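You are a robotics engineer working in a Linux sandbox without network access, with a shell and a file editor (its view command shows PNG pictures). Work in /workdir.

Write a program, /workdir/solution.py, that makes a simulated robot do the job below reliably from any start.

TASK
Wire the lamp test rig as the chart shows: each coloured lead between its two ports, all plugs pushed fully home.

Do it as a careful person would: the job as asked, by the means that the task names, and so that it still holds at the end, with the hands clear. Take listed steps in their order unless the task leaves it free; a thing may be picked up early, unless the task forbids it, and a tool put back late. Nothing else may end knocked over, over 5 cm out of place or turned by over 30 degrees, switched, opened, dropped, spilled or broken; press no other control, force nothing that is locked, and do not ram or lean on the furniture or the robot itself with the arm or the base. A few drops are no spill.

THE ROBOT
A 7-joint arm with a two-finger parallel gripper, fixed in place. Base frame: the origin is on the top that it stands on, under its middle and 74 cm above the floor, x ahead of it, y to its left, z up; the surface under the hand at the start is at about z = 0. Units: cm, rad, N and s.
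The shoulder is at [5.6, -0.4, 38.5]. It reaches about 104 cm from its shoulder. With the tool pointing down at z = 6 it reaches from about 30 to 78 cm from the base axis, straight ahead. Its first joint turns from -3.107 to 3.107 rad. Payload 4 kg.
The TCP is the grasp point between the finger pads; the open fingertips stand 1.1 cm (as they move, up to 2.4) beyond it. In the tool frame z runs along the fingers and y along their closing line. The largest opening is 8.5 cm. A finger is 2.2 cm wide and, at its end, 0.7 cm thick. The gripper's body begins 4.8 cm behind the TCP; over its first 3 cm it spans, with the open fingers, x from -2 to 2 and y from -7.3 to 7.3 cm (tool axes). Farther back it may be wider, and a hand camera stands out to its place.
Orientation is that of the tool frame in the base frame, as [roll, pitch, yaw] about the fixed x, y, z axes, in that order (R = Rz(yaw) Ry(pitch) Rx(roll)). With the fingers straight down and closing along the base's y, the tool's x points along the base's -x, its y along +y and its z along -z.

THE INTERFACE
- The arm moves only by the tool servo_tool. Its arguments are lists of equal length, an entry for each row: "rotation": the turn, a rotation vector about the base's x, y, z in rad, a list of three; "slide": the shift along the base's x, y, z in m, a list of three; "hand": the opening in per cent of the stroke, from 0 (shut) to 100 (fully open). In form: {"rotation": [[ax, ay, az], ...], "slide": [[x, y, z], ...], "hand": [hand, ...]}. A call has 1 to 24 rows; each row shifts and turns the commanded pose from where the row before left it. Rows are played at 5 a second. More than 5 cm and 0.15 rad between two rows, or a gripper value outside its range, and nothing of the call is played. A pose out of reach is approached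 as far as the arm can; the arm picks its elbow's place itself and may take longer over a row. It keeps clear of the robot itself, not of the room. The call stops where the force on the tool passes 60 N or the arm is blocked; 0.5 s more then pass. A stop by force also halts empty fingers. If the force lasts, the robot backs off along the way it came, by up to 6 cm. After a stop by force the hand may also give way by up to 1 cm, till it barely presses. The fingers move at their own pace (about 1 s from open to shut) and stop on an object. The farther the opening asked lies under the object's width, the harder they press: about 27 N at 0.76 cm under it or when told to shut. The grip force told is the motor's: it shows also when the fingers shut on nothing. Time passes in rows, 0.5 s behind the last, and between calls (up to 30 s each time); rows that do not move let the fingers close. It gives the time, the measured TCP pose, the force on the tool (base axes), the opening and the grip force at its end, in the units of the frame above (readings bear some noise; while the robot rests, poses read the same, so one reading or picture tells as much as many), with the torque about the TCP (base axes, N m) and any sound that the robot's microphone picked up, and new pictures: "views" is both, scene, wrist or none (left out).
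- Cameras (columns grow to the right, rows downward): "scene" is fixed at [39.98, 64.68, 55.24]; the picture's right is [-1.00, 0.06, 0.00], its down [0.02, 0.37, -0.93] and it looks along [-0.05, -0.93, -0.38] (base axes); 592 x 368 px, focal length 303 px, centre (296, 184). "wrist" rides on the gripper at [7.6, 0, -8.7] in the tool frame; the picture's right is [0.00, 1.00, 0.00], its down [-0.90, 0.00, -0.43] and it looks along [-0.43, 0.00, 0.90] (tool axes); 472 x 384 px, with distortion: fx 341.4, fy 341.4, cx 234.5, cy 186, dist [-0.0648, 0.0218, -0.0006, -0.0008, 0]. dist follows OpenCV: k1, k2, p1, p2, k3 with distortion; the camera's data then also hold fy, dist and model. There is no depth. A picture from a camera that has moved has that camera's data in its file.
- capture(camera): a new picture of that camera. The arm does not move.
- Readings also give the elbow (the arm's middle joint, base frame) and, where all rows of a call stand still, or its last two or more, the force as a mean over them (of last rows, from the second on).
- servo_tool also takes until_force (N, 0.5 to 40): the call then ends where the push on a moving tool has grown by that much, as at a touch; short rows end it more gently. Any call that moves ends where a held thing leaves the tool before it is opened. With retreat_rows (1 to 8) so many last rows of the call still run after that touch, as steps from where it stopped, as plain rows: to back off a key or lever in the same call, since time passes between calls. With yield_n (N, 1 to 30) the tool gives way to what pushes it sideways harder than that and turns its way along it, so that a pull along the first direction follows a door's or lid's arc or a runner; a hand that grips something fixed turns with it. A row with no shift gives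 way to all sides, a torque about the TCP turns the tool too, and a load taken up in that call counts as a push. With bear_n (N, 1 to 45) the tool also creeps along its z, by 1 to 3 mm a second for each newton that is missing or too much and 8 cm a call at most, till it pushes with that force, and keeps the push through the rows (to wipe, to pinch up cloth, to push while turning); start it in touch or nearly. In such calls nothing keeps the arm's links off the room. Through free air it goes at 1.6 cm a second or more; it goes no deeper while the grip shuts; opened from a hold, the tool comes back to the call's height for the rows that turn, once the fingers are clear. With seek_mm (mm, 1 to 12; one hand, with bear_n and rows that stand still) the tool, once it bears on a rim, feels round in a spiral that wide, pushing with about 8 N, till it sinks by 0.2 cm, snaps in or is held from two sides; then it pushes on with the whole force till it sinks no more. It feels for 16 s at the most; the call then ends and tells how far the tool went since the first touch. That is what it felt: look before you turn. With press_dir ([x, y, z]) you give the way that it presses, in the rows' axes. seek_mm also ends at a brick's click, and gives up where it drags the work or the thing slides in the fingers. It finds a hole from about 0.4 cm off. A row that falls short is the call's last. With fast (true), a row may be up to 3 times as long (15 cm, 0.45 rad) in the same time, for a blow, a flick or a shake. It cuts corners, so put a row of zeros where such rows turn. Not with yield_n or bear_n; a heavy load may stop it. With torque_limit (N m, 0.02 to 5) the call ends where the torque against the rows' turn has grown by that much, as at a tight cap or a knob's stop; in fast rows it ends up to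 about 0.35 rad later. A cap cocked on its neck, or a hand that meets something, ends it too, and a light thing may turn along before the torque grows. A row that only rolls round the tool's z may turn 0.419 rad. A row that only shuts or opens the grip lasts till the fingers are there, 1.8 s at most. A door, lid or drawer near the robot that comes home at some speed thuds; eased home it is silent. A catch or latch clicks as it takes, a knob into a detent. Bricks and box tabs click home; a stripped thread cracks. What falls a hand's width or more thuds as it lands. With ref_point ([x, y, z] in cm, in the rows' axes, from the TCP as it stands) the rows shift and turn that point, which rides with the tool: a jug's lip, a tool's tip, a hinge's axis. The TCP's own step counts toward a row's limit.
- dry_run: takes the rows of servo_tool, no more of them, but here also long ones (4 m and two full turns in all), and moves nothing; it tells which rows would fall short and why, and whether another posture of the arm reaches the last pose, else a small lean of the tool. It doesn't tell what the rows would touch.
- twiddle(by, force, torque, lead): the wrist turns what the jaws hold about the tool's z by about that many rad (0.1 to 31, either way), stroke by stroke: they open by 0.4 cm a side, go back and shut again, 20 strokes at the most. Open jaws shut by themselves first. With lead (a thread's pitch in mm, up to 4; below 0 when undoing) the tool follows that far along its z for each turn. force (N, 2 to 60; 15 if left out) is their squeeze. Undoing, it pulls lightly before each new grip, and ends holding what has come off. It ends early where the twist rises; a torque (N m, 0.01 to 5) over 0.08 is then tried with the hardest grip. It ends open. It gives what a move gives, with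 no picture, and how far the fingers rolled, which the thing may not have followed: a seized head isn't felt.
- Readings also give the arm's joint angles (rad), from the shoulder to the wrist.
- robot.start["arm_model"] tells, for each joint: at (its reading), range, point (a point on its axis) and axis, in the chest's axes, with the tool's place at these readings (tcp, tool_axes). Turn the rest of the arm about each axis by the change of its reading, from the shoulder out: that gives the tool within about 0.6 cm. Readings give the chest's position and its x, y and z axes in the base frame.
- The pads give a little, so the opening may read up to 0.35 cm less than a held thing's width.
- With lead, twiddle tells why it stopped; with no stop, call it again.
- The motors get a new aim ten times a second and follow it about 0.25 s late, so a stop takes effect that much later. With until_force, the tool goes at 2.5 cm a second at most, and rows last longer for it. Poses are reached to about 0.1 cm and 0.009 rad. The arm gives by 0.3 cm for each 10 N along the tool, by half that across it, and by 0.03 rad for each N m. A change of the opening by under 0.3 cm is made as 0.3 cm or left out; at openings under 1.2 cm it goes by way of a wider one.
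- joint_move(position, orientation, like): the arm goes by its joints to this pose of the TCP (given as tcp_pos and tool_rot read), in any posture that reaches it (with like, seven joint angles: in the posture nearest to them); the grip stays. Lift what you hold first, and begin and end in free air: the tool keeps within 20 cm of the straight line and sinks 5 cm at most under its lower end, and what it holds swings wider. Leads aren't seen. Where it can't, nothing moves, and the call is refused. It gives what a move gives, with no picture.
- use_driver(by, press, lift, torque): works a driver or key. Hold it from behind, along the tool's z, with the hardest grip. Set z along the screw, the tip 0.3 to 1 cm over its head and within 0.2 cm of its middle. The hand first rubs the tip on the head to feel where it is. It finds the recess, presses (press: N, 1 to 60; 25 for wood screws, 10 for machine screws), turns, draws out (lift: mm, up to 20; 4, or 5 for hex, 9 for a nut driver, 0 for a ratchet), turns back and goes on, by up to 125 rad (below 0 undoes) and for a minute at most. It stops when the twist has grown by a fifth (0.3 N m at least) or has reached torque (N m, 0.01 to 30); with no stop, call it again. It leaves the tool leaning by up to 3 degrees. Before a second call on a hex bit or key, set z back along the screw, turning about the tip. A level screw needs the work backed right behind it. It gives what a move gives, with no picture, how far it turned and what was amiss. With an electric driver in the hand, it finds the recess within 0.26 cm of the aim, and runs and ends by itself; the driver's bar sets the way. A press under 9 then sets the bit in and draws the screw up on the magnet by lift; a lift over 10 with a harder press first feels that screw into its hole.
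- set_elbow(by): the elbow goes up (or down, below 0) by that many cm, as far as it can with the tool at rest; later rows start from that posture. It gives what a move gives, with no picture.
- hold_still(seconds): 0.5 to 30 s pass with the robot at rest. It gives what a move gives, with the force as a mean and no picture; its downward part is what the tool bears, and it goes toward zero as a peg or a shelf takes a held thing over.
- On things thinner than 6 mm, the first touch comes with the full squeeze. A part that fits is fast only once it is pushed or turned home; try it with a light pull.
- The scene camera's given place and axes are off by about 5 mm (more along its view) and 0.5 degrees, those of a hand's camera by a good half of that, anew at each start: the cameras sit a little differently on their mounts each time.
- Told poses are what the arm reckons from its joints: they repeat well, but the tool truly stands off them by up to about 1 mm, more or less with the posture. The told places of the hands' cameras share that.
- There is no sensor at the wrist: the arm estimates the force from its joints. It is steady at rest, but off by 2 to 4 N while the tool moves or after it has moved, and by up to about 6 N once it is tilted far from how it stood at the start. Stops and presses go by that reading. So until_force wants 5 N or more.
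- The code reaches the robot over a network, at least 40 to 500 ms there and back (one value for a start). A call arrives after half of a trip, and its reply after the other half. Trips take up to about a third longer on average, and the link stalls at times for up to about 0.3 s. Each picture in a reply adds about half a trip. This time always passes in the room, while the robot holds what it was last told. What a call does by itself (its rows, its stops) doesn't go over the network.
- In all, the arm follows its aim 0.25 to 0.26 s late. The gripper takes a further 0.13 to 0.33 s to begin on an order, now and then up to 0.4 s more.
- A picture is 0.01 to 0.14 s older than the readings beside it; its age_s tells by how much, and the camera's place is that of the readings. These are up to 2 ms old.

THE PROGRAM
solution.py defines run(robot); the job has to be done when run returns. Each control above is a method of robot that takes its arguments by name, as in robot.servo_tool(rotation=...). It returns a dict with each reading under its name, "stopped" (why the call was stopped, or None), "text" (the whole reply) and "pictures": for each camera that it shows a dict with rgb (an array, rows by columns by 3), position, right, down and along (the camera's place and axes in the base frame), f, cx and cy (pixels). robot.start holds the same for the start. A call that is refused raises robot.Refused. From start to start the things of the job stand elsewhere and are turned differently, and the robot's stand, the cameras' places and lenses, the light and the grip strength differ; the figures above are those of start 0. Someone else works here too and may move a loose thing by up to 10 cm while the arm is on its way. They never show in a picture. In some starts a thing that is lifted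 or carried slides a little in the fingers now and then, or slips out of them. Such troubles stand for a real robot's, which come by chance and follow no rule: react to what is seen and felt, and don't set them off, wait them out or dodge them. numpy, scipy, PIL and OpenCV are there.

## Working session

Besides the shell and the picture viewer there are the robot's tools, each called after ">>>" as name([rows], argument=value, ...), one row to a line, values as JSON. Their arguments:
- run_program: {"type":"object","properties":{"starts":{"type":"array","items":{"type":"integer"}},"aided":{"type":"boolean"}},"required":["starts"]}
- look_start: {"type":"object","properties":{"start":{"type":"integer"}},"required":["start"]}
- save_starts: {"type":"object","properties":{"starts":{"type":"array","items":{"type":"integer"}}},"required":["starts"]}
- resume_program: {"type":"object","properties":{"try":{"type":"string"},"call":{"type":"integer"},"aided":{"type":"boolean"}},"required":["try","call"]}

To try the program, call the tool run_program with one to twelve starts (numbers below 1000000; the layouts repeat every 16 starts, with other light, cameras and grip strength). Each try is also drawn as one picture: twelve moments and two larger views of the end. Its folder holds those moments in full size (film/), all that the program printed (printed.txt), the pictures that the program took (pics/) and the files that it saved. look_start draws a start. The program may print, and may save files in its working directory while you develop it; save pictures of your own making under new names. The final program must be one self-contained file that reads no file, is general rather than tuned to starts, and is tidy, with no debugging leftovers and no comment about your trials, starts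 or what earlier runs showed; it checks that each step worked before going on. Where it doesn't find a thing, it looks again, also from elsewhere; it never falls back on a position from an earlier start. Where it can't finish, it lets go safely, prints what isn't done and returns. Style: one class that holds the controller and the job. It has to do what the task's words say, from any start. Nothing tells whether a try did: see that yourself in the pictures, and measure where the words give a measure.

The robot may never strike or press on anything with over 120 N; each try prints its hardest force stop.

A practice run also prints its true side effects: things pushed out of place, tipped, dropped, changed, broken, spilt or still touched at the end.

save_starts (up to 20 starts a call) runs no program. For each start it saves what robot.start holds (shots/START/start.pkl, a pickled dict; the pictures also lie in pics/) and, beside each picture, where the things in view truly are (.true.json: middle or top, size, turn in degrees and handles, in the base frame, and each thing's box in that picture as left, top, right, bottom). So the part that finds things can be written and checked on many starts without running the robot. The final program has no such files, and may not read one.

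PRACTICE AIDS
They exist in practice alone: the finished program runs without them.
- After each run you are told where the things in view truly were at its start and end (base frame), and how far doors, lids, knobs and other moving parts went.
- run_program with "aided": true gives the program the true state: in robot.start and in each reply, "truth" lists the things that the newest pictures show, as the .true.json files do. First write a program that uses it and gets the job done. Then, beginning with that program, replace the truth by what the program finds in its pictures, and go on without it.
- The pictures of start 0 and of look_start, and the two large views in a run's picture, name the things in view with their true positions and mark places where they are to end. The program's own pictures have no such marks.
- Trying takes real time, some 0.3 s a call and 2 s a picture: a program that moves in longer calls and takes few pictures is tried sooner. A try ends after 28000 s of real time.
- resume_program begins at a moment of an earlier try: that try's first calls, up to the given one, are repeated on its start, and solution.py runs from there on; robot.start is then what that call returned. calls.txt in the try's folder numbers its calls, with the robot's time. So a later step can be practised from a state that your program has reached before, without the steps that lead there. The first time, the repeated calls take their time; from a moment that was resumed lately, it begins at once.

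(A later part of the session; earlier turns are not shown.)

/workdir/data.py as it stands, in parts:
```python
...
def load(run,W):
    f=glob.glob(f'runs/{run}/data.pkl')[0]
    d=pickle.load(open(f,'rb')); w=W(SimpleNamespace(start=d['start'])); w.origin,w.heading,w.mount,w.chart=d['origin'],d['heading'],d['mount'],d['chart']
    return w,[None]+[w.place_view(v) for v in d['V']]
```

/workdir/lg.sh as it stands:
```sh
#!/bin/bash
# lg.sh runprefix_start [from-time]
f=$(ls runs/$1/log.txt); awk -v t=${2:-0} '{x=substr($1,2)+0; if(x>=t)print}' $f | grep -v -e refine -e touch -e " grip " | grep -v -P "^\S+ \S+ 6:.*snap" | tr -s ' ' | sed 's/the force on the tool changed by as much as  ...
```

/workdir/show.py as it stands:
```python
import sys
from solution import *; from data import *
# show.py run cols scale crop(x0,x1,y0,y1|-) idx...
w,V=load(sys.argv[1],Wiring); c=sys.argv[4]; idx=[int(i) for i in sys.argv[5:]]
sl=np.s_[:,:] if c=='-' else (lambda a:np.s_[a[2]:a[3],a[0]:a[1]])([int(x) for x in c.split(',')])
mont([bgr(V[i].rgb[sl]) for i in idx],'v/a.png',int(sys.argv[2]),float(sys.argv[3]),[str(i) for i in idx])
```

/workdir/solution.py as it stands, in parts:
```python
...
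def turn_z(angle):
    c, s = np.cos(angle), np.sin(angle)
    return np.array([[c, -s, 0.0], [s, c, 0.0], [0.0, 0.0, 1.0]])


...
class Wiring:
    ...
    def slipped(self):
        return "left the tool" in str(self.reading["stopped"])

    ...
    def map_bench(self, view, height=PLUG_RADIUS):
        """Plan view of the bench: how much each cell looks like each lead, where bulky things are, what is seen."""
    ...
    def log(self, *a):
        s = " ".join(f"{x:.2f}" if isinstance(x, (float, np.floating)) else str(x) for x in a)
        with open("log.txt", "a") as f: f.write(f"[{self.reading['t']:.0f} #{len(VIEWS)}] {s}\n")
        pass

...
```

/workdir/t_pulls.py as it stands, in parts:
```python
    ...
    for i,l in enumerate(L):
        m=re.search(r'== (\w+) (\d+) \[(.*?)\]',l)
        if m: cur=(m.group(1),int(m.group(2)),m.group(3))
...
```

>>> run_program(starts=[309,325,328,332,324,327])

```text
start 309: the program ran to its end; ended at 1596 s after 600 calls; force stops 0; side effects: none; picture: runs/042_start309/film.png
truly, at the start (base frame, cm): red test lead middle [59.0, -14.2, 0.3]; red banana plug middle [59.0, -32.4, 0.7], turned 12.0 degrees; red banana plug middle [59.0, 3.9, 0.7], turned 6.0 degrees; yellow test lead middle [52.6, -13.7, 0.3]; yellow banana plug middle [52.9, -31.8, 0.7], turned -170.0 degrees; yellow banana plug middle [52.3, 4.4, 0.7], turned -32.0 degrees; green test lead middle [66.9, -12.9, 0.3]; green banana plug middle [66.7, -31.0, 0.7], turned -23.0 degrees; green banana plug middle [67.2, 5.3, 0.7], turned -53.0 degrees; blue test lead middle [55.9, -18.0, 0.3]; blue banana plug middle [55.9, -36.2, 0.7], turned 150.0 degrees; blue banana plug middle [55.9, 0.1, 0.7], turned 179.0 degrees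; black test lead middle [63.2, -17.2, 0.3]; black banana plug middle [63.1, -35.4, 0.7], turned -23.0 degrees; black banana plug middle [63.2, 0.9, 0.7], turned -52.0 degrees; wiring chart middle [25.3, -18.1, 15.4], turned 88.0 degrees
truly, at the end (base frame, cm): red test lead middle [59.1, -31.5, 2.2]; red banana plug middle [49.5, -35.7, 4.2], turned -85.0 degrees; red banana plug middle [49.6, -26.9, 4.2], turned 99.0 degrees; yellow test lead middle [57.8, -17.1, 3.2]; yellow banana plug middle [49.5, -22.7, 4.2], turned -99.0 degrees; yellow banana plug middle [49.6, -9.3, 4.2], turned 87.0 degrees; green test lead middle [59.2, -3.4, 2.3]; green banana plug middle [49.6, -5.1, 4.2], turned -87.0 degrees; green banana plug middle [49.6, -0.5, 4.2], turned 91.0 degrees; blue test lead middle [55.9, -9.4, 2.9]; blue banana plug middle [49.6, -18.1, 4.2], turned -78.0 degrees; blue banana plug middle [49.6, 3.7, 4.2], turned 90.0 degrees; black test lead middle [58.5, -23.3, 3.3]; black banana plug middle [49.5, -31.5, 4.2], turned -89.0 degrees; black banana plug middle [49.6, -13.9, 4.2], turned 95.0 degrees; wiring chart middle [25.3, -18.1, 15.4], turned 88.0 degrees
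A cable holds the hand; shedding it.
Pushing the plug in resistor + home once more.
Pushing the plug in switch - home once more.
Pushing the plug in meter + home once more.
Pushing the plug in lamp - home once more.
Pushing the plug in supply + home once more.
Pushing the plug in meter - home once more.
Pushing the plug in supply - home once more.
Pushing the plug in switch + home once more.
Pushing the plug in lamp + home once more.
Pushing the plug in resistor - home once more.
Done: all leads are wired as the chart shows, and all plugs are home.

start 325: the program ran to its end; ended at 1385 s after 563 calls; force stops 0; side effects: none; picture: runs/042_start325/film.png
truly, at the start (base frame, cm): red test lead middle [59.0, -14.2, 0.3]; red banana plug middle [59.0, 3.9, 0.7], turned 6.0 degrees; yellow test lead middle [52.6, -13.7, 0.3]; yellow banana plug middle [52.2, 4.4, 0.7], turned -32.0 degrees; green test lead middle [66.9, -12.9, 0.3]; green banana plug middle [67.1, 5.3, 0.7], turned -53.0 degrees; blue test lead middle [55.9, -18.0, 0.3]; blue banana plug middle [55.9, 0.1, 0.7], turned 179.0 degrees; black test lead middle [63.1, -17.2, 0.3]; black banana plug middle [63.2, 0.9, 0.7], turned -52.0 degrees
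truly, at the end (base frame, cm): red test lead middle [59.1, -31.1, 2.3]; yellow test lead middle [53.5, -20.0, 4.3]; yellow banana plug middle [49.5, -22.7, 4.2], turned -118.0 degrees; yellow banana plug middle [49.5, -9.4, 4.2], turned -95.0 degrees; green test lead middle [59.2, -3.4, 2.3]; green banana plug middle [49.5, -5.1, 4.2], turned -77.0 degrees; green banana plug middle [49.5, -0.5, 4.2], turned 140.0 degrees; blue test lead middle [55.1, -10.0, 3.3]; blue banana plug middle [49.5, -18.1, 4.2], turned -91.0 degrees; blue banana plug middle [49.5, 3.7, 4.2], turned 89.0 degrees; black test lead middle [57.1, -24.9, 3.1]; black banana plug middle [49.5, -13.9, 4.2], turned 71.0 degrees; wiring chart middle [25.2, -18.1, 15.4], turned 88.0 degrees
A cable holds the hand; shedding it.
Pushing the plug in resistor + home once more.
Pushing the plug in switch - home once more.
Pushing the plug in meter + home once more.
Pushing the plug in lamp - home once more.
Pushing the plug in supply + home once more.
Pushing the plug in meter - home once more.
Pushing the plug in supply - home once more.
Pushing the plug in switch + home once more.
Pushing the plug in lamp + home once more.
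Pushing the plug in resistor - home once more.
Done: all leads are wired as the chart shows, and all plugs are home.

start 328: the program ran to its end; ended at 1477 s after 609 calls; force stops 0; side effects: none; picture: runs/042_start328/film.png
truly, at the start (base frame, cm): red test lead middle [15.7, 60.9, 0.3]; red banana plug middle [28.6, 48.1, 0.7], turned 45.0 degrees; red banana plug middle [2.8, 73.6, 0.7], turned 44.0 degrees; yellow test lead middle [14.1, 52.3, 0.3]; yellow banana plug middle [27.0, 39.5, 0.7], turned -126.0 degrees; yellow banana plug middle [1.2, 65.1, 0.7], turned 12.0 degrees; green test lead middle [21.2, 66.6, 0.3]; green banana plug middle [33.9, 53.7, 0.7], turned 22.0 degrees; green banana plug middle [8.5, 79.6, 0.7], turned -7.0 degrees; blue test lead middle [19.5, 55.2, 0.3]; blue banana plug middle [32.4, 42.4, 0.7], turned -115.0 degrees; blue banana plug middle [6.6, 68.0, 0.7], turned -124.0 degrees; black test lead middle [19.6, 62.2, 0.3]; black banana plug middle [32.6, 49.6, 0.7], turned 23.0 degrees; black banana plug middle [6.6, 74.9, 0.7], turned -6.0 degrees; wiring chart middle [-8.4, 36.2, 15.4], turned 139.0 degrees
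truly, at the end (base frame, cm): red test lead middle [24.9, 48.6, 3.1]; red banana plug middle [24.9, 38.1, 4.2], turned -45.0 degrees; red banana plug middle [18.7, 44.3, 4.2], turned -44.0 degrees; yellow test lead middle [16.8, 55.6, 4.1]; yellow banana plug middle [15.7, 47.3, 4.2], turned -50.0 degrees; yellow banana plug middle [6.2, 56.7, 4.2], turned 132.0 degrees; green test lead middle [8.8, 67.9, 2.3]; green banana plug middle [3.3, 59.7, 4.2], turned 135.0 degrees; green banana plug middle [0.0, 63.0, 4.2], turned 135.0 degrees; blue test lead middle [10.7, 62.3, 2.3]; blue banana plug middle [12.5, 50.5, 4.2], turned -68.0 degrees; blue banana plug middle [-3.0, 65.9, 4.2], turned 135.0 degrees; black test lead middle [22.5, 52.4, 2.3]; black banana plug middle [21.9, 41.1, 4.2], turned -43.0 degrees; black banana plug middle [9.5, 53.5, 4.2], turned 149.0 degrees; wiring chart middle [-8.4, 36.2, 15.4], turned 139.0 degrees
The lead has slipped from the fingers.
Pushing the plug in switch - home once more.
Pushing the plug in resistor + home once more.
Pushing the plug in meter + home once more.
Pushing the plug in lamp - home once more.
Pushing the plug in supply + home once more.
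Pushing the plug in meter - home once more.
Pushing the plug in supply - home once more.
Pushing the plug in switch + home once more.
Pushing the plug in lamp + home once more.
Pushing the plug in resistor - home once more.
Done: all leads are wired as the chart shows, and all plugs are home.

start 332: the program ran to its end; ended at 1626 s after 651 calls; force stops 0; side effects: none; picture: runs/042_start332/film.png
truly, at the start (base frame, cm): red test lead middle [43.4, 32.8, 0.3]; red banana plug middle [56.3, 20.0, 0.7], turned 45.0 degrees; red banana plug middle [30.5, 45.6, 0.7], turned 44.0 degrees; yellow test lead middle [39.6, 26.8, 0.3]; yellow banana plug middle [52.0, 13.5, 0.7], turned -128.0 degrees; yellow banana plug middle [27.2, 40.0, 0.7], turned 10.0 degrees; green test lead middle [50.6, 36.8, 0.3]; green banana plug middle [62.8, 23.4, 0.7], turned 20.0 degrees; green banana plug middle [38.3, 50.2, 0.7], turned -9.0 degrees; blue test lead middle [46.9, 25.4, 0.3]; blue banana plug middle [60.1, 13.0, 0.7], turned -122.0 degrees; blue banana plug middle [33.7, 37.9, 0.7], turned -123.0 degrees; black test lead middle [50.7, 30.1, 0.3]; black banana plug middle [63.2, 16.9, 0.7], turned 21.0 degrees; black banana plug middle [38.1, 43.2, 0.7], turned -8.0 degrees; wiring chart middle [25.9, 5.9, 15.4], turned 134.0 degrees
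truly, at the end (base frame, cm): red test lead middle [57.2, 19.2, 2.2]; red banana plug middle [53.2, 9.8, 4.2], turned -45.0 degrees; red banana plug middle [47.0, 16.0, 4.2], turned 167.0 degrees; yellow test lead middle [46.0, 30.0, 2.1]; yellow banana plug middle [44.0, 19.0, 4.2], turned -49.0 degrees; yellow banana plug middle [34.5, 28.5, 4.2], turned 100.0 degrees; green test lead middle [37.2, 39.4, 2.3]; green banana plug middle [31.6, 31.4, 4.2], turned -55.0 degrees; green banana plug middle [28.3, 34.7, 4.2], turned 124.0 degrees; blue test lead middle [39.0, 35.0, 2.8]; blue banana plug middle [40.8, 22.3, 4.2], turned -50.0 degrees; blue banana plug middle [25.3, 37.7, 4.2], turned 135.0 degrees; black test lead middle [50.4, 25.1, 2.6]; black banana plug middle [50.2, 12.8, 4.2], turned -24.0 degrees; black banana plug middle [37.8, 25.2, 4.2], turned 136.0 degrees; wiring chart middle [25.9, 5.9, 15.4], turned 134.0 degrees
The free end of the red lead cannot be taken; laying the lead anew.
Pushing the plug in resistor + home once more.
Pushing the plug in switch - home once more.
Pushing the plug in meter + home once more.
Pushing the plug in lamp - home once more.
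Pushing the plug in meter - home once more.
Pushing the plug in supply - home once more.
Pushing the plug in supply + home once more.
Pushing the plug in switch + home once more.
Pushing the plug in lamp + home once more.
Pushing the plug in resistor - home once more.
Done: all leads are wired as the chart shows, and all plugs are home.

start 324: the program ran to its end; ended at 1288 s after 528 calls; force stops 0; side effects: none; picture: runs/042_start324/film.png
truly, at the start (base frame, cm): red test lead middle [54.6, 30.8, 0.4]; red banana plug middle [58.5, 13.2, 0.7], turned 33.0 degrees; red banana plug middle [54.0, 48.9, 0.7], turned -166.0 degrees; yellow test lead middle [47.9, 31.3, 0.4]; yellow banana plug middle [53.8, 14.5, 1.0], turned -14.0 degrees; yellow banana plug middle [46.4, 49.3, 0.7], turned -174.0 degrees; green test lead middle [62.1, 29.8, 0.3]; green banana plug middle [61.5, 11.6, 0.7], turned -26.0 degrees; green banana plug middle [62.6, 47.9, 0.7], turned -49.0 degrees; blue test lead middle [48.9, 23.7, 0.3]; blue banana plug middle [46.4, 5.8, 0.7], turned -167.0 degrees; blue banana plug middle [51.5, 41.7, 0.7], turned -154.0 degrees; black test lead middle [55.2, 23.9, 0.3]; black banana plug middle [52.9, 5.9, 0.7], turned -29.0 degrees; black banana plug middle [57.7, 41.9, 0.7], turned -32.0 degrees; address label middle [35.5, -7.5, 7.5], turned 90.0 degrees
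truly, at the end (base frame, cm): red banana plug middle [44.6, 18.1, 4.2], turned 90.0 degrees; yellow test lead middle [53.7, 28.9, 2.1]; yellow banana plug middle [44.6, 22.3, 4.2], turned -90.0 degrees; yellow banana plug middle [44.6, 35.7, 4.2], turned -90.0 degrees; green test lead middle [54.2, 41.7, 2.3]; green banana plug middle [44.6, 39.9, 4.2], turned -103.0 degrees; green banana plug middle [44.6, 44.5, 4.2], turned 87.0 degrees; blue test lead middle [52.2, 37.8, 2.2]; blue banana plug middle [44.6, 26.9, 4.2], turned 91.0 degrees; blue banana plug middle [44.6, 48.7, 4.2], turned 39.0 degrees; black test lead middle [53.2, 21.6, 2.6]; black banana plug middle [44.6, 31.1, 4.2], turned 58.0 degrees; wiring chart middle [20.1, 31.8, 15.4], turned 82.0 degrees
Pushing the plug in lamp - home once more.
Pushing the plug in meter + home once more.
Pushing the plug in switch - home once more.
Pushing the plug in resistor + home once more.
Pushing the plug in meter - home once more.
Pushing the plug in supply - home once more.
Pushing the plug in supply + home once more.
Pushing the plug in switch + home once more.
Pushing the plug in lamp + home once more.
Pushing the plug in resistor - home once more.
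Done: all leads are wired as the chart shows, and all plugs are home.

start 327: the program ran to its end; ended at 1416 s after 555 calls; force stops 0; side effects: none; picture: runs/042_start327/film.png
truly, at the start (base frame, cm): red test lead middle [14.2, 59.0, 0.3]; red banana plug middle [32.3, 59.0, 0.7], turned 102.0 degrees; red banana plug middle [-3.9, 59.0, 0.7], turned 96.0 degrees; yellow test lead middle [19.3, 51.2, 0.3]; yellow banana plug middle [37.4, 50.3, 0.7], turned -83.0 degrees; yellow banana plug middle [1.2, 52.1, 0.7], turned 54.0 degrees; green test lead middle [13.0, 65.9, 0.3]; green banana plug middle [31.1, 66.1, 0.7], turned 68.0 degrees; blue test lead middle [13.9, 55.1, 0.3]; blue banana plug middle [32.0, 55.1, 0.7], turned -79.0 degrees; blue banana plug middle [-4.3, 55.2, 0.7], turned -80.0 degrees; black test lead middle [17.7, 62.1, 0.3]; black banana plug middle [35.9, 62.1, 0.7], turned 65.0 degrees; black banana plug middle [-0.5, 62.1, 0.7], turned 37.0 degrees; wiring chart middle [18.0, 30.3, 15.4], turned 180.0 degrees
truly, at the end (base frame, cm): red test lead middle [31.4, 59.2, 2.2]; red banana plug middle [35.7, 49.6, 4.2], turned 3.0 degrees; red banana plug middle [26.9, 49.6, 4.2], turned 41.0 degrees; yellow test lead middle [13.9, 58.2, 2.2]; yellow banana plug middle [22.7, 49.6, 4.2], turned -4.0 degrees; yellow banana plug middle [9.3, 49.6, 4.2], turned 152.0 degrees; green test lead middle [3.8, 59.1, 2.3]; green banana plug middle [5.1, 49.6, 4.2], turned 40.0 degrees; green banana plug middle [0.5, 49.6, 4.2], turned -167.0 degrees; blue test lead middle [8.9, 55.9, 2.1]; blue banana plug middle [18.1, 49.6, 4.2], turned 15.0 degrees; blue banana plug middle [-3.7, 49.6, 4.2], turned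 -180.0 degrees; black test lead middle [22.8, 58.2, 2.0]; black banana plug middle [31.5, 49.6, 4.2], turned 10.0 degrees; black banana plug middle [13.9, 49.6, 4.2], turned 8.0 degrees; wiring chart middle [18.0, 30.3, 15.4], turned 180.0 degrees
Pushing the plug in resistor + home once more.
Pushing the plug in switch - home once more.
Pushing the plug in meter + home once more.
Pushing the plug in lamp - home once more.
Pushing the plug in supply + home once more.
Pushing the plug in meter - home once more.
Pushing the plug in supply - home once more.
Pushing the plug in switch + home once more.
Pushing the plug in lamp + home once more.
Pushing the plug in resistor - home once more.
Done: all leads are wired as the chart shows, and all plugs are home.
```

```bash
cd /workdir && for r in 309 325 328 332 324 327; do echo "== $r"; grep -h -e tugged -e gaps runs/042_start$r/log.txt | cut -c1-170; awk '/tugged/{f=1} f' runs/042_start$r/log.txt | grep -c MISS;  awk '/tugged/{f=1} f' runs/042_start$r/log.txt | grep -e STOP -e HOME -e snag | cut -c1-200; done; python sm.py '042_start3[02][95]' | cut -c1-260 | grep -v reseat
```

```text
== 309
[1002 #71] tugged [0, 1, 3, 4, 5, 6, 9]
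[1038 #76] gaps {6: 0.12, 3: 0.03, 4: -0.0, 9: -0.0, 0: 0.06, 5: 0.03, 1: -0.0, 2: -0.03, 8: -0.0, 7: -0.0}
[1591 #81] gaps {6: -0.0, 3: -0.03, 4: -0.03, 9: 0.03, 0: -0.03, 5: 0.03, 1: 0.03, 2: -0.03, 8: -0.0, 7: -0.0}
10
== 325
[842 #66] tugged [0, 1, 3, 4, 5, 6, 9]
[875 #71] gaps {6: 0.03, 3: -0.0, 4: -0.0, 9: -0.03, 0: 0.06, 5: -0.0, 1: 0.03, 2: -0.12, 8: -0.06, 7: -0.0}
[1380 #76] gaps {6: -0.03, 3: -0.0, 4: -0.03, 9: -0.0, 0: 0.03, 5: -0.0, 1: 0.03, 2: -0.06, 8: -0.03, 7: -0.06}
10
== 328
[949 #77] tugged [3]
[980 #82] gaps {3: -0.0, 6: -0.0, 4: -0.03, 9: 0.06, 0: 0.03, 5: 0.06, 1: 0.03, 2: -0.09, 8: 0.03, 7: 0.06}
[1472 #87] gaps {3: -0.03, 6: -0.03, 4: -0.03, 9: 0.03, 0: -0.0, 5: 0.03, 1: -0.0, 2: -0.03, 8: -0.0, 7: 0.03}
10
== 332
[1080 #84] tugged []
[1114 #89] gaps {6: -0.03, 3: -0.03, 4: -0.0, 9: -0.03, 5: -0.0, 1: 0.03, 0: -0.03, 2: -0.03, 8: -0.03, 7: -0.03}
[1621 #94] gaps {6: -0.03, 3: -0.06, 4: -0.03, 9: -0.0, 5: -0.0, 1: 0.03, 0: 0.03, 2: -0.0, 8: -0.0, 7: -0.0}
10
== 324
[782 #62] tugged []
[814 #67] gaps {9: -0.0, 4: -0.0, 3: -0.03, 6: -0.06, 5: -0.03, 1: 0.06, 0: 0.06, 2: -0.06, 8: -0.0, 7: -0.03}
[1284 #72] gaps {9: -0.06, 4: -0.03, 3: -0.03, 6: -0.06, 5: -0.09, 1: -0.06, 0: 0.03, 2: 0.03, 8: -0.09, 7: -0.03}
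9
[872 #67]    STOP stopped in row 7: the force on the tool changed by as much as was asked; the commanded pos [ 1.8  -2.08  4.19 -0.    0.04 -0.  ] [1.0, 1.3, 2.6]
== 327
[871 #69] tugged []
[904 #74] gaps {6: -0.03, 3: -0.03, 4: -0.03, 9: -0.03, 0: -0.06, 5: 0.03, 1: -0.06, 2: -0.06, 8: -0.03, 7: -0.0}
[1411 #79] gaps {6: -0.03, 3: -0.0, 4: -0.03, 9: -0.06, 0: -0.06, 5: 0.06, 1: -0.03, 2: -0.03, 8: -0.09, 7: -0.09}
10
042_start309 home [-1.43 -0.01  0.02] [0.04 0.03 0.05] margin 0.91 yel6 
  #16 yel3(3,-18,1.0;0.85) park yel3 blu4 blu9 red0 bla5 bla1 
  #49 red2(11,8,-1.3;0.77) park stop(F 14,1,6.8) stop(F 15,0,6.4) stop(F 14,0,11.5) stop(F 13,0,12.7) snagged 
  #52 red2(14,2,-1.2;0.81) park stop(F 11,-6,7.0) stop(F 11,-7,2.1) stop(F 11,-7,0.7) 
  #55 red2(11,-5,-0.9;0.78) pull red2 gre8 
  filled 10 t=1596
042_start325 home [-1.37 -0.01  0.02] [0.04 0.06 0.03] margin 0.74 yel6 
  #16 yel3(3,-18,1.0;0.86) park yel3 blu4 blu9 red0 bla5 bla1 
  #49 red2(12,9,-1.3;0.77) park stop(F 14,1,6.8) stop(F 15,0,6.3) stop(F 14,-0,11.3) stop(F 14,-0,13.0) snagged red2 gre8 
  filled 10 t=1385
```

```bash
cd /workdir && ./lg.sh 042_start325 | grep -A22 "== red 2" | head -50; python show.py 042_start325 3 1.1 - 48 49 50 51 52 53
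```

```text
[580 #49] == red 2 [11.5 8.63 0.65] -1.34 0.77
[580 #49] grasp [1.7 0. 0. 0. 2.3 0.08] 0.57
[591 #50] short 0.10
[592 #50] park [16. 0.25 0. -1.34 0. 0.]
[600 #50] STOP stopped in row 9: force [14.5 1.04 6.78 -1.33 0.01 -0.01] [-2.2, 0.7, -0.5]
[602 #50] STOP stopped in row 3: force [14.65 0.24 6.33 -1.33 0.02 -0.03] [-5.4, 0.0, -3.5]
[614 #50] STOP stopped in row 4: force [14.06 -0.03 11.32 -1.34 0.03 -0.05] [-2.3, -0.6, -3.2]
[615 #50] STOP stopped in row 2: force [13.78 -0.01 13. -1.34 0.04 -0.06] [0.6, -0.2, 0.0]
[615 #50] snagged
[634 #52] == red 2 [13.94 1.65 0.65] -1.19 0.81
[634 #52] grasp [0.45 0. 0.04 0. 1.9 0.1] 0.51
[644 #53] short -0.00
[647 #54] held [-0.26 -0.13 0.51 0. -0.03 -0.17] margin 0.74 
[660 #55] held [-0.31 -0.08 0.58 -0.02 -0.05 -0.11] margin 0.96 
[681 #55] 6:3/0.10 9:3/0.51 12:6/0.75 15:10/0.87 18:9/1.30 [-1.3 0.09 0.07 -0. 0. -0.] [11.4, 3.4, -0.5]
[683 #55] HOME [-1.3 0.09 0.06 -0. 0. -0.] [-0.4, 4.1, 1.8]
[708 #57] == green 8 [18.71 21.04 0.65] -1.56 0.88
[708 #57] grasp [0.45 0. 0.04 0. 2.3 0.1] 0.51
[719 #58] short -0.02
[721 #59] held [-0.33 -0.12 0.5 0. -0.04 -0.01] margin 1.22 
[734 #60] held [-0.47 -0.12 0.55 -0. -0.04 0.02] margin 1.20 
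[752 #60] 6:5/0.32 9:4/0.73 12:11/0.90 15:8/1.34 [-1.34 -0.05 0.06 -0. 0. -0.] [14.9, -0.5, -1.3]
[754 #60] HOME [-1.35 -0.05 0.05 -0. 0. -0.] [1.3, -0.8, 1.7]
[776 #62] == green 7 [18.03 -11.6 0.65] 1.74 0.88
[776 #62] grasp [0.45 0. 0.04 0. 2.3 0.1] 0.51
[788 #63] short -0.00
[791 #64] held [-0.32 0.05 0.46 -0. -0.04 -0.02] margin 1.20 
[809 #65] held [-0.36 -0.13 0.49 0. -0.05 0.02] margin 1.22 
[827 #65] 6:4/0.36 9:4/0.81 12:10/0.98 15:10/1.38 [-1.38 -0.03 -0.02 0. -0. -0.] [12.8, -0.4, -2.3]
[828 #65] HOME [-1.39 -0.03 -0.03 0. -0. -0.] [0.0, -0.5, -0.2]
[842 #66] tugged [0, 1, 3, 4, 5, 6, 9]
[848 #67] inspect
```

View /workdir/v/a.png

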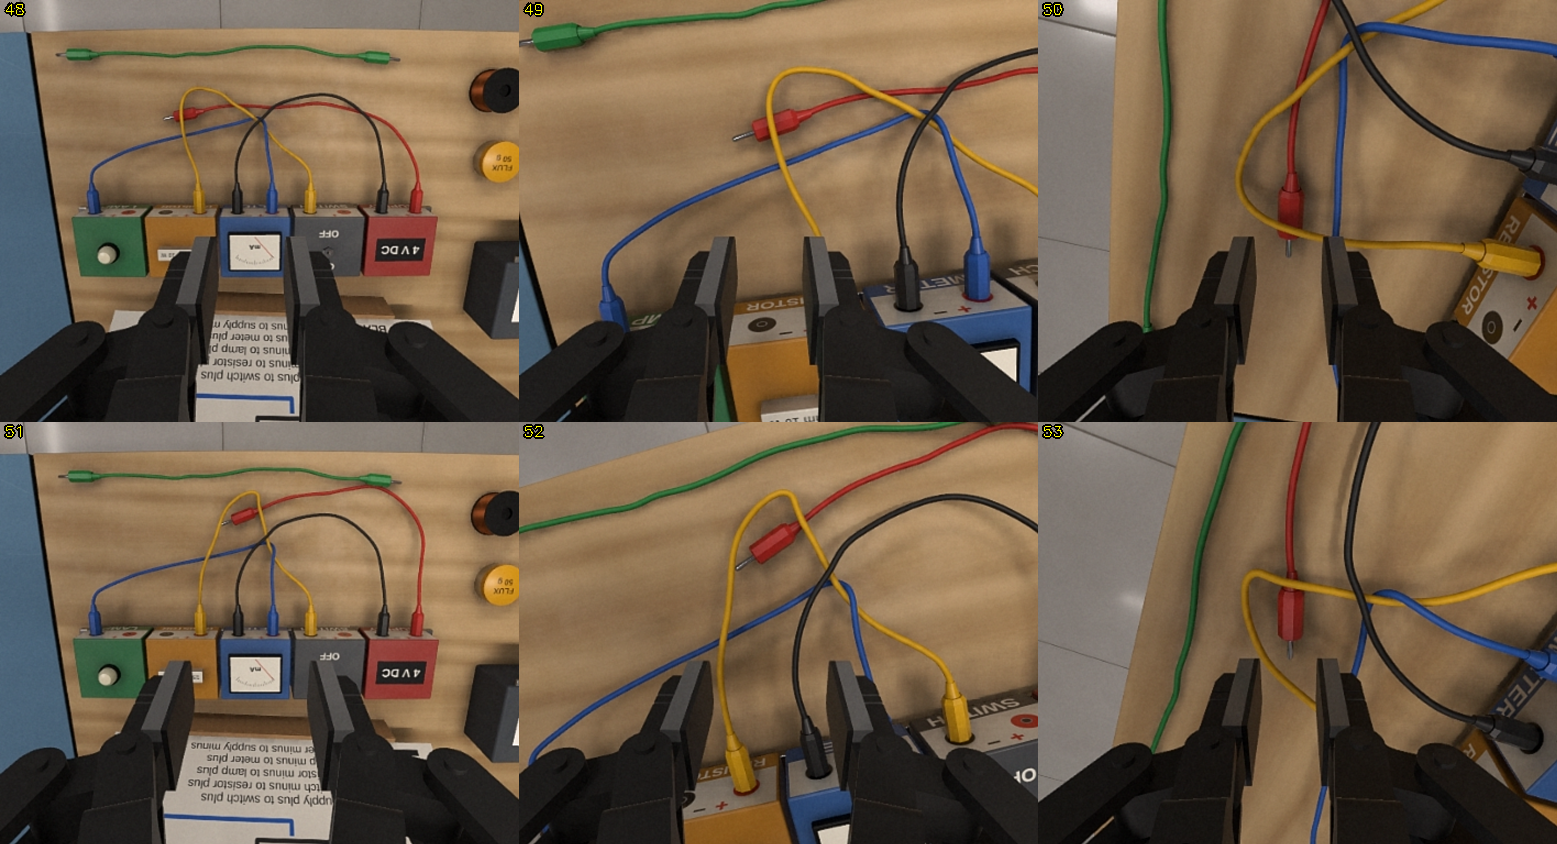

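```bash
cd /workdir && cat > t_bur.py <<'E'
from solution import *; from data import *
import sys,re,glob
for f in sorted(glob.glob('runs/0[34]*/log.txt')):
    if int(f[5:8])<33 or int(f[5:8]) in (35,37,38): continue
    run=f.split('/')[1]; L=open(f).read().splitlines(); w=None
    for i,l in enumerate(L):
        m=re.search(r'#(\d+)\] == (\w+) (\d+) \[(.*?)\] (\S+)',l)
        if not m or 'grasp' not in L[i+1]: continue
        nxt=[]
        for k in L[i+2:]:
            if '==' in k: break
            for key in ('park','snagged','HOME','no take','left the'):
                if key in k: nxt.append(key)
            if 'STOP' in k and 'force' in k: nxt.append('F')
        if w is None: w,V=load(run,Wiring)
        v=V[int(m.group(1))]; w.filled=v.filled; col=m.group(2)
        leads=set(w.filled.values())-{col}
        if not leads: continue
        plan=w.map_bench(v); place=np.array([float(x) for x in m.group(4).split()]); yaw=float(m.group(5))
        off=(plan.cells-place)@turn_z(yaw)
        shift=float(re.search(r'\[(.*?)\]',L[i+1][L[i+1].index('grasp'):]).group(1).split()[0])
        cross=np.any([plan.colours[c]>0.6 for c in leads],axis=0)&(abs(off[...,1])<0.65)&(abs(off[...,0])<3.5)
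        if cross.sum()>25:
            a=off[cross][:,0]
            print(run,m.group(1),col,'anch' if col in w.filled.values() else 'free',place[:2],'n',cross.sum(),'along',np.percentile(a,[10,50,90]),'shift',shift,' '.join(nxt))
E
python t_bur.py
```

```text
033_start108 48 red free [ 10.45 -14.48] n 118 along [-1.98  0.26  0.63] shift 0.45 F no take
033_start108 51 red free [ 10.48 -14.47] n 166 along [-1.74 -0.75  0.16] shift -0.6 park F F F
033_start108 55 red free [  7.9  -16.35] n 99 along [-2.25  0.15  0.35] shift -1.7 park
033_start108 58 red free [  8.08 -20.84] n 38 along [-2.56 -2.18 -1.69] shift 0.45 HOME
033_start108 65 red anch [9.52 8.61] n 153 along [1.46 1.93 2.49] shift -0.6 park
033_start108 79 green anch [ 17.38 -11.83] n 72 along [-2.57 -2.04 -1.65] shift 0.45 HOME
033_start109 41 red free [ 10.54 -16.08] n 105 along [-2.29  2.24  2.63] shift 0.45 F HOME
033_start109 46 red anch [11.67  8.75] n 145 along [-0.23  0.13  0.41] shift -1.2 F park
033_start109 54 green free [17.7  22.08] n 41 along [-2.32 -2.   -1.61] shift 0.45 HOME
033_start109 59 green anch [ 17.55 -11.76] n 32 along [-2.63 -2.35 -1.67] shift 0.45 HOME
033_start110 43 red free [ 10.54 -16.08] n 94 along [-2.27  2.16  2.48] shift 0.45 HOME
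033_start110 48 red anch [11.78  8.76] n 131 along [1.01 1.28 1.53] shift -0.6 park
033_start111 23 yellow free [  3.95 -18.  ] n 51 along [-2.1  -1.88 -1.69] shift 1.7 park
033_start111 26 yellow free [  9.69 -22.73] n 59 along [1.46 1.6  1.77] shift 0.45 HOME
033_start111 39 blue free [  7.74 -15.77] n 49 along [-3.48 -3.37 -3.23] shift 0.45 HOME
033_start111 59 green free [18.95 16.16] n 32 along [-2.08 -1.84 -1.6 ] shift 0.45 HOME
033_start111 64 green anch [ 17.26 -11.76] n 71 along [-2.57 -2.08 -1.67] shift 0.45 HOME
033_start112 48 red free [ 10.55 -16.15] n 127 along [-2.36  2.07  2.47] shift 0.45 HOME
033_start112 53 red anch [11.62  8.67] n 178 along [-2.1   1.13  1.48] shift -0.6 park
033_start112 57 red anch [15.3  -0.66] n 129 along [-3.38 -3.02 -1.86] shift 0.45 HOME
033_start112 62 green free [17.33 20.81] n 72 along [-2.56 -2.07 -1.66] shift 0.45 HOME
033_start112 67 green anch [ 17.83 -11.74] n 37 along [-2.6  -2.28 -1.74] shift 0.45 HOME
033_start113 45 red free [ 10.48 -16.08] n 118 along [-2.24  2.    2.39] shift 0.45 park
033_start113 49 red free [ 13.18 -16.72] n 60 along [-2.56 -2.   -1.67] shift 0.45 HOME
033_start113 64 green free [14.26 14.01] n 61 along [-2.6  -2.14 -1.77] shift 0.45 HOME
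033_start113 72 green anch [ 19.03 -10.88] n 51 along [-2.59 -2.09 -1.67] shift 0.45 HOME park
033_start113 90 red free [ 14.06 -21.27] n 54 along [-2.57 -2.13 -1.73] shift 0.45 HOME park
033_start113 108 red free [ 13.86 -19.72] n 58 along [-2.63 -2.12 -1.73] shift 0.45 HOME
033_start113 113 red anch [15.63  7.44] n 39 along [-3.45 -3.29 -1.75] shift 0.45 HOME
033_start114 49 red free [  9.93 -15.69] n 81 along [-2.49 -1.76  3.26] shift 0.45 HOME
033_start115 81 red free [ 10.81 -16.24] n 54 along [-2.49  0.76  3.45] shift 0.45 HOME
033_start115 106 green free [ 16.24 -12.98] n 39 along [-2.64 -2.35 -1.77] shift 0.45 HOME park
033_start115 129 green anch [14.98 -1.31] n 35 along [-2.41 -2.05 -1.73] shift 0.45 HOME
036_start128 48 red free [ 10.51 -16.16] n 126 along [-2.32  2.01  2.47] shift 0.45 HOME
036_start128 53 red anch [11.53  8.76] n 152 along [-1.8   1.28  1.58] shift -0.6 park
036_start128 57 red anch [15.41 -1.53] n 26 along [-2.38 -1.86 -1.68] shift 0.45 HOME
036_start128 62 green free [17.31 20.8 ] n 61 along [-2.41 -1.99 -1.62] shift 0.45 HOME
036_start128 67 green anch [ 17.31 -11.98] n 28 along [-2.62 -2.39 -1.61] shift 0.45 HOME
036_start129 54 red free [ 10.45 -16.25] n 96 along [-2.4   2.09  2.36] shift 0.45 HOME
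036_start129 67 red anch [12.37  7.15] n 325 along [-2.76  1.94  3.09] shift -1.7 F park F F
036_start129 70 red anch [14.72  4.97] n 237 along [-3.36  1.43  1.94] shift -0.6 park
036_start129 74 red anch [ 8.88 -6.53] n 57 along [-3.47 -2.38 -1.83] shift 0.45 HOME
036_start129 110 yellow free [ 16.75 -22.31] n 48 along [-2.53 -2.   -1.61] shift 0.45 HOME
036_start129 115 yellow anch [14.06 10.32] n 96 along [-1.73  1.41  1.62] shift -0.6 park
036_start129 119 yellow anch [12.5  12.31] n 67 along [-2.42 -1.99 -1.66] shift 0.45 HOME
036_start130 43 red free [ 10.07 -15.85] n 78 along [-2.41  2.77  3.4 ] shift 0.45 HOME
036_start131 47 red free [ 10.5  -16.08] n 93 along [-2.46  2.15  2.48] shift 0.45 HOME
036_start131 52 red anch [11.67  8.56] n 153 along [-1.67 -0.27  0.03] shift -1.7 park F
036_start131 69 green anch [ 17.88 -11.58] n 60 along [-2.59 -2.11 -1.67] shift 0.45 HOME
036_start135 47 red free [ 10.57 -16.16] n 126 along [-2.32  2.1   2.62] shift 0.45 HOME
036_start135 52 red anch [11.18  8.74] n 155 along [-0.69  1.06  1.37] shift -0.6 park
036_start135 56 red anch [15.51 -2.93] n 234 along [-2.45 -1.33 -0.67] shift 0.75 HOME
036_start135 61 green free [17.16 20.65] n 71 along [-2.39 -1.98 -1.61] shift 0.45 HOME
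036_start136 44 red free [ 10.71 -14.96] n 116 along [-2.4   1.05  1.47] shift 0.45 park left the
036_start136 48 red free [ 11.26 -15.11] n 153 along [-2.34  2.25  3.09] shift 0.45 HOME
036_start136 63 green free [14.85 15.04] n 30 along [-2.51 -2.25 -1.97] shift 0.45 HOME
036_start136 73 green anch [ 19.14 -11.02] n 27 along [-2.67 -2.42 -2.21] shift 0.45 HOME park
036_start136 91 red free [ 14.26 -21.63] n 62 along [-2.55 -2.06 -1.69] shift 0.45 HOME park
036_start136 109 red free [ 13.52 -20.25] n 62 along [-2.6  -2.14 -1.72] shift 0.45 HOME
036_start136 114 red anch [14.79  8.72] n 77 along [-1.8  -1.64 -1.49] shift 0.45 HOME
036_start140 45 red free [ 10.51 -14.4 ] n 151 along [-2.32  1.12  1.66] shift 0.45 HOME
036_start142 46 red free [ 10.66 -16.17] n 144 along [-2.31  2.16  2.74] shift 0.45 HOME
036_start142 51 red anch [11.75  8.75] n 144 along [0.83 1.19 1.47] shift -0.6 park F
036_start142 60 green free [18.01 20.16] n 39 along [-2.48 -2.08 -1.75] shift 1.2 park
036_start142 63 green free [11.94 14.28] n 41 along [-2.48 -2.02 -1.74] shift 0.45 HOME
036_start142 68 green anch [ 18.44 -11.42] n 47 along [-2.6  -2.21 -1.77] shift 0.45 HOME
036_start143 23 yellow free [  4.03 -17.99] n 60 along [-2.17 -1.95 -1.72] shift 1.7 park
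036_start143 26 yellow free [ 10.3  -22.63] n 73 along [1.66 1.82 2.04] shift 0.45 park
036_start143 30 yellow free [15.8  -9.18] n 76 along [-3.4  -3.04 -2.63] shift 0.45 HOME
036_start143 74 green anch [ 17.35 -11.75] n 69 along [-2.65 -2.17 -1.72] shift 0.45 HOME
036_start152 43 red free [ 10.78 -15.04] n 142 along [-2.24  1.05  1.52] shift 0.45 F no take
036_start152 46 red free [ 11.47 -15.12] n 196 along [-2.31  0.76  1.7 ] shift 0.45 HOME
036_start152 51 red anch [11.91  8.1 ] n 248 along [-2.27 -1.49  3.17] shift 0.45 park F
036_start152 55 red anch [15.74  3.44] n 152 along [2.24 2.95 3.29] shift 0.45 F F park
036_start152 59 red anch [14.07  6.32] n 42 along [-2.55 -2.08 -1.69] shift 0.45 HOME
036_start152 66 green free [15.49 14.66] n 52 along [-2.44 -2.05 -1.73] shift 0.0 park
036_start152 74 green anch [ 19.22 -11.24] n 58 along [-2.6  -2.16 -1.72] shift 0.45 HOME
036_start156 45 red free [ 10.52 -14.4 ] n 133 along [-2.38  0.23  0.61] shift 0.45 no take
036_start156 48 red free [ 10.45 -14.55] n 172 along [-2.25 -0.59  0.33] shift 0.0 park F F F F snagged F F snagged
036_start156 52 red free [ 11.38 -16.22] n 207 along [-2.35 -1.26  2.89] shift 0.45 park F F
036_start156 57 red free [ 10.   -19.32] n 287 along [-2.15  0.16  1.58] shift 0.45 F F park F F F F snagged F F snagged F F snagged F F snagged F F
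036_start156 65 red free [  6.01 -15.16] n 35 along [-2.19 -1.9  -1.68] shift 0.45 HOME
036_start156 77 green free [19.18 18.72] n 27 along [-2.33 -2.09 -1.68] shift 0.45 HOME
036_start156 82 green anch [ 17.45 -11.91] n 70 along [-2.59 -2.13 -1.68] shift 0.45 HOME
036_start156 119 black free [ 16.18 -18.4 ] n 80 along [-3.46 -3.31 -3.14] shift 0.45 HOME
036_start156 124 black anch [15.08 -4.76] n 36 along [1.95 2.15 2.35] shift 0.45 HOME
036_start168 45 red free [ 10.8  -15.03] n 150 along [-2.41  1.05  1.58] shift 0.45 F park F
036_start168 49 red free [ 10.9  -17.85] n 131 along [-2.39  2.07  3.29] shift 0.45 HOME
036_start168 59 red anch [12.35  6.66] n 359 along [-3.31  1.54  2.89] shift -1.7 park
036_start168 62 red anch [15.58  2.66] n 175 along [-2.39  2.5   2.87] shift 0.45 F F park
036_start168 66 red anch [15.3   5.51] n 29 along [-2.49 -2.26 -1.83] shift 0.45 F HOME
036_start168 73 green free [15.12 14.6 ] n 59 along [-2.59 -2.16 -1.8 ] shift 0.0 park
036_start168 81 green anch [ 20.08 -11.04] n 62 along [-2.64 -2.16 -1.69] shift 0.45 HOME
039_start132 52 red free [ 15.34 -15.44] n 67 along [-2.53 -1.98 -1.68] shift 0.45 HOME
039_start132 65 red anch [17.12 -3.25] n 39 along [-2.25 -1.99 -1.76] shift 0.0 park
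039_start132 68 red anch [14.96 -1.44] n 58 along [-2.49 -2.01 -0.37] shift 0.45 HOME F F snagged
039_start132 78 green anch [ 17.83 -11.51] n 87 along [-2.59 -2.08 -1.69] shift 0.45 HOME
039_start144 43 red anch [11.34  8.74] n 147 along [-1.69  1.18  1.46] shift -0.6 park
039_start144 52 red anch [15.6  -0.81] n 38 along [-3.44 -1.97 -1.69] shift 0.45 HOME
039_start144 57 green free [17.31 20.8 ] n 76 along [-2.56 -2.01 -1.65] shift 0.45 HOME
039_start144 62 green anch [ 17.96 -11.5 ] n 68 along [-2.6  -2.1  -1.68] shift 0.45 HOME
039_start145 71 green anch [ 18.62 -11.36] n 47 along [-2.64 -2.28 -1.75] shift 0.45 HOME park F
039_start145 89 red free [ 13.96 -19.84] n 53 along [-2.5  -2.04 -1.68] shift 0.45 HOME
039_start145 94 red anch [16.63  6.8 ] n 35 along [-3.44 -3.28 -1.71] shift 0.45 HOME
039_start151 51 red anch [11.39  8.35] n 137 along [-1.54  1.29  1.56] shift -0.6 park F
039_start151 60 green free [17.24 20.88] n 72 along [-2.54 -2.08 -1.68] shift 0.45 HOME
039_start151 65 green anch [ 17.45 -11.74] n 29 along [-2.6  -2.36 -1.69] shift 0.45 F HOME
039_start172 51 red anch [11.42  8.4 ] n 37 along [-2.45 -2.07 -1.64] shift 0.45 park
039_start172 55 red anch [15.02  5.24] n 37 along [-2.44 -1.99 -1.68] shift 0.45 HOME
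039_start172 60 green free [19.19 19.12] n 44 along [-2.4  -2.   -1.68] shift 0.45 HOME
039_start172 65 green anch [ 17.43 -11.82] n 40 along [-2.68 -2.36 -1.77] shift 0.45 F HOME
039_start184 63 green free [15.   14.79] n 66 along [-2.48 -2.07 -1.74] shift 0.45 HOME
039_start184 84 green anch [ 18.88 -11.2 ] n 28 along [-2.63 -2.4  -1.82] shift 0.45 HOME
039_start184 89 red free [ 14.2  -21.82] n 68 along [-2.51 -2.03 -1.69] shift 0.45 HOME
039_start200 61 red free [ 13.32 -19.73] n 29 along [-2.58 -2.09 -1.61] shift 0.45 HOME
039_start200 77 green free [14.96 14.5 ] n 52 along [-2.56 -2.21 -1.85] shift 0.0 park
039_start200 80 green free [15.88  9.74] n 51 along [-2.59 -2.21 -1.89] shift 0.45 HOME
039_start200 85 green anch [ 18.83 -11.44] n 57 along [-2.54 -2.09 -1.67] shift 0.45 HOME
040_start209 52 red anch [11.09  8.82] n 78 along [3.   3.25 3.45] shift 0.45 F F park F F
040_start209 60 red anch [13.42  0.18] n 314 along [-3.08 -1.62  2.88] shift 0.75 HOME
040_start209 65 green free [18.5  19.84] n 51 along [-2.56 -2.23 -1.91] shift 1.7 park
040_start209 68 green free [12.6  13.38] n 45 along [-2.34 -2.   -1.65] shift 0.45 HOME
040_start209 73 green anch [ 18.62 -11.35] n 56 along [-2.59 -2.16 -1.7 ] shift 0.45 HOME
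040_start211 50 red anch [11.22  8.72] n 150 along [-1.73 -0.12  0.17] shift 1.7 park
040_start211 53 red anch [16.06  1.02] n 124 along [-3.25 -2.61 -1.4 ] shift 1.2 park
040_start211 56 red anch [17.67 -3.92] n 32 along [-1.96 -1.55  3.23] shift 0.45 HOME
040_start211 63 green free [15.04 13.96] n 57 along [-2.56 -2.18 -1.82] shift 0.45 HOME
040_start211 68 green anch [ 18.32 -11.49] n 53 along [-2.6  -2.21 -1.7 ] shift 0.45 HOME
040_start212 52 red free [ 15.11 -15.71] n 56 along [-2.44 -2.01 -1.69] shift 0.45 HOME
040_start212 67 green anch [ 17.89 -11.66] n 70 along [-2.54 -2.02 -1.65] shift 0.45 HOME
040_start215 57 red anch [10.78  8.48] n 28 along [-2.33 -1.89 -1.66] shift 0.45 HOME
040_start215 62 green free [17.26 20.89] n 63 along [-2.55 -2.14 -1.74] shift 0.45 F HOME
040_start215 67 green anch [ 17.43 -11.82] n 47 along [-2.59 -2.19 -1.83] shift 0.45 F HOME
040_start218 52 red anch [11.3   8.62] n 148 along [-1.66  0.11  0.4 ] shift -1.7 park
040_start218 60 green free [17.75 22.24] n 56 along [-2.4  -2.   -1.64] shift 0.45 HOME
040_start218 65 green anch [ 16.68 -12.71] n 187 along [-3.17 -2.1  -0.99] shift 1.7 park
040_start218 68 green anch [10.01 -7.79] n 112 along [-3.44 -2.59 -1.82] shift 0.45 HOME
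040_start220 56 red free [ 13.39 -19.93] n 42 along [-2.51 -2.07 -1.73] shift 0.45 HOME
040_start220 61 red anch [16.28  5.52] n 66 along [-2.63 -2.17 -1.71] shift 0.45 HOME
040_start220 66 green free [19.19 18.96] n 27 along [-2.6  -2.24 -1.68] shift 0.45 HOME
040_start220 71 green anch [ 17.34 -11.84] n 46 along [-2.64 -2.26 -1.87] shift 0.45 HOME
040_start222 54 red anch [11.31  8.83] n 146 along [0.85 1.13 1.42] shift -0.6 park
040_start222 63 green free [17.99 20.08] n 45 along [-2.4  -2.16 -1.71] shift 1.2 park left the
040_start222 71 green anch [ 17.54 -11.82] n 54 along [-2.6  -2.15 -1.75] shift 0.45 HOME
040_start223 29 yellow free [  3.98 -17.92] n 43 along [-2.18 -2.01 -1.79] shift 1.7 park F F
040_start223 32 yellow free [ 12.98 -10.36] n 53 along [1.34 1.44 1.56] shift -0.6 park F F
040_start223 36 yellow free [13.99 -7.95] n 47 along [-0.58 -0.49 -0.41] shift 1.2 park
040_start223 51 blue free [  8.57 -15.92] n 107 along [-2.65 -2.4  -2.07] shift 0.45 HOME
040_start223 76 green anch [ 17.26 -11.6 ] n 66 along [-2.56 -2.08 -1.68] shift 0.45 HOME
040_start225 53 red free [ 13.48 -19.74] n 43 along [-2.6  -2.01 -1.72] shift 0.45 HOME
040_start225 58 red anch [17.19  6.55] n 27 along [-2.3  -1.78 -1.62] shift 0.45 HOME
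040_start225 71 green anch [ 18.59 -11.33] n 58 along [-2.55 -2.05 -1.68] shift 0.45 HOME
040_start232 60 green free [15.23 14.65] n 68 along [-2.56 -2.13 -1.77] shift 0.45 HOME
040_start232 71 green anch [ 19.27 -11.2 ] n 34 along [-2.6  -2.28 -1.95] shift 0.45 HOME
040_start232 76 red free [ 13.96 -19.91] n 69 along [-2.59 -2.09 -1.68] shift 0.45 HOME
040_start232 81 red anch [17.    6.51] n 50 along [-2.47 -2.1  -1.74] shift 0.45 HOME
040_start236 45 red anch [11.55  8.44] n 187 along [-2.   -1.38  2.78] shift 0.45 HOME
040_start236 65 green anch [ 17.35 -11.9 ] n 68 along [-2.55 -2.09 -1.67] shift 0.45 HOME
042_start309 49 red anch [11.24  8.48] n 166 along [-1.88 -0.34 -0.01] shift 1.7 park F F F F snagged
042_start309 52 red anch [14.08  1.87] n 259 along [-2.53 -1.53  3.22] shift 1.7 park F F F
042_start309 57 red anch [11.52 -7.6 ] n 45 along [-2.17 -1.65  3.43] shift 0.45 HOME
042_start309 62 green free [18.72 21.12] n 36 along [-2.36 -2.01 -1.68] shift 0.45 HOME
042_start309 67 green anch [ 19.65 -10.96] n 32 along [-2.64 -2.38 -1.85] shift 0.45 HOME
042_start324 43 red free [ 15.72 -15.62] n 86 along [-2.61 -2.14 -1.71] shift 0.45 HOME
042_start324 58 green anch [ 17.8  -11.67] n 74 along [-2.56 -2.02 -1.64] shift 0.45 HOME F
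042_start325 49 red anch [11.5   8.63] n 173 along [-2.18 -0.28  0.06] shift 1.7 park F F F F snagged
042_start325 52 red anch [13.94  1.65] n 269 along [-3.25 -2.04  2.53] shift 0.45 HOME
042_start325 62 green anch [ 18.03 -11.6 ] n 47 along [-2.64 -2.24 -1.75] shift 0.45 HOME
042_start327 51 red anch [10.89  9.02] n 138 along [1.3  1.64 1.92] shift 0.0 park
042_start327 55 red anch [15.36 -1.59] n 79 along [-3.46 -3.3  -1.72] shift 0.45 HOME
042_start327 60 green free [17.25 20.97] n 61 along [-2.55 -2.15 -1.67] shift 0.45 HOME
042_start327 65 green anch [ 17.17 -12.3 ] n 51 along [-2.65 -2.29 -1.68] shift 0.45 HOME
042_start328 53 red anch [11.71  8.21] n 323 along [-2.2  -1.21  3.05] shift 0.45 park
042_start328 58 red anch [16.77  0.89] n 82 along [-2.    2.61  2.81] shift 0.0 park
042_start328 61 red anch [11.73 -5.12] n 87 along [-2.51  2.92  3.41] shift 0.45 HOME
042_start328 68 green free [15.05 14.7 ] n 33 along [-2.28 -2.09 -1.82] shift 0.45 HOME
042_start328 73 green anch [ 19.35 -11.41] n 32 along [-2.62 -2.3  -1.69] shift 0.45 HOME
042_start332 65 red free [ 13.8  -20.28] n 45 along [-2.51 -2.06 -1.71] shift 0.45 HOME
042_start332 70 red anch [16.7   6.72] n 53 along [-2.56 -2.16 -1.75] shift 0.45 HOME
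042_start332 80 green anch [ 17.53 -11.92] n 61 along [-2.59 -2.16 -1.7 ] shift 0.45 HOME
```

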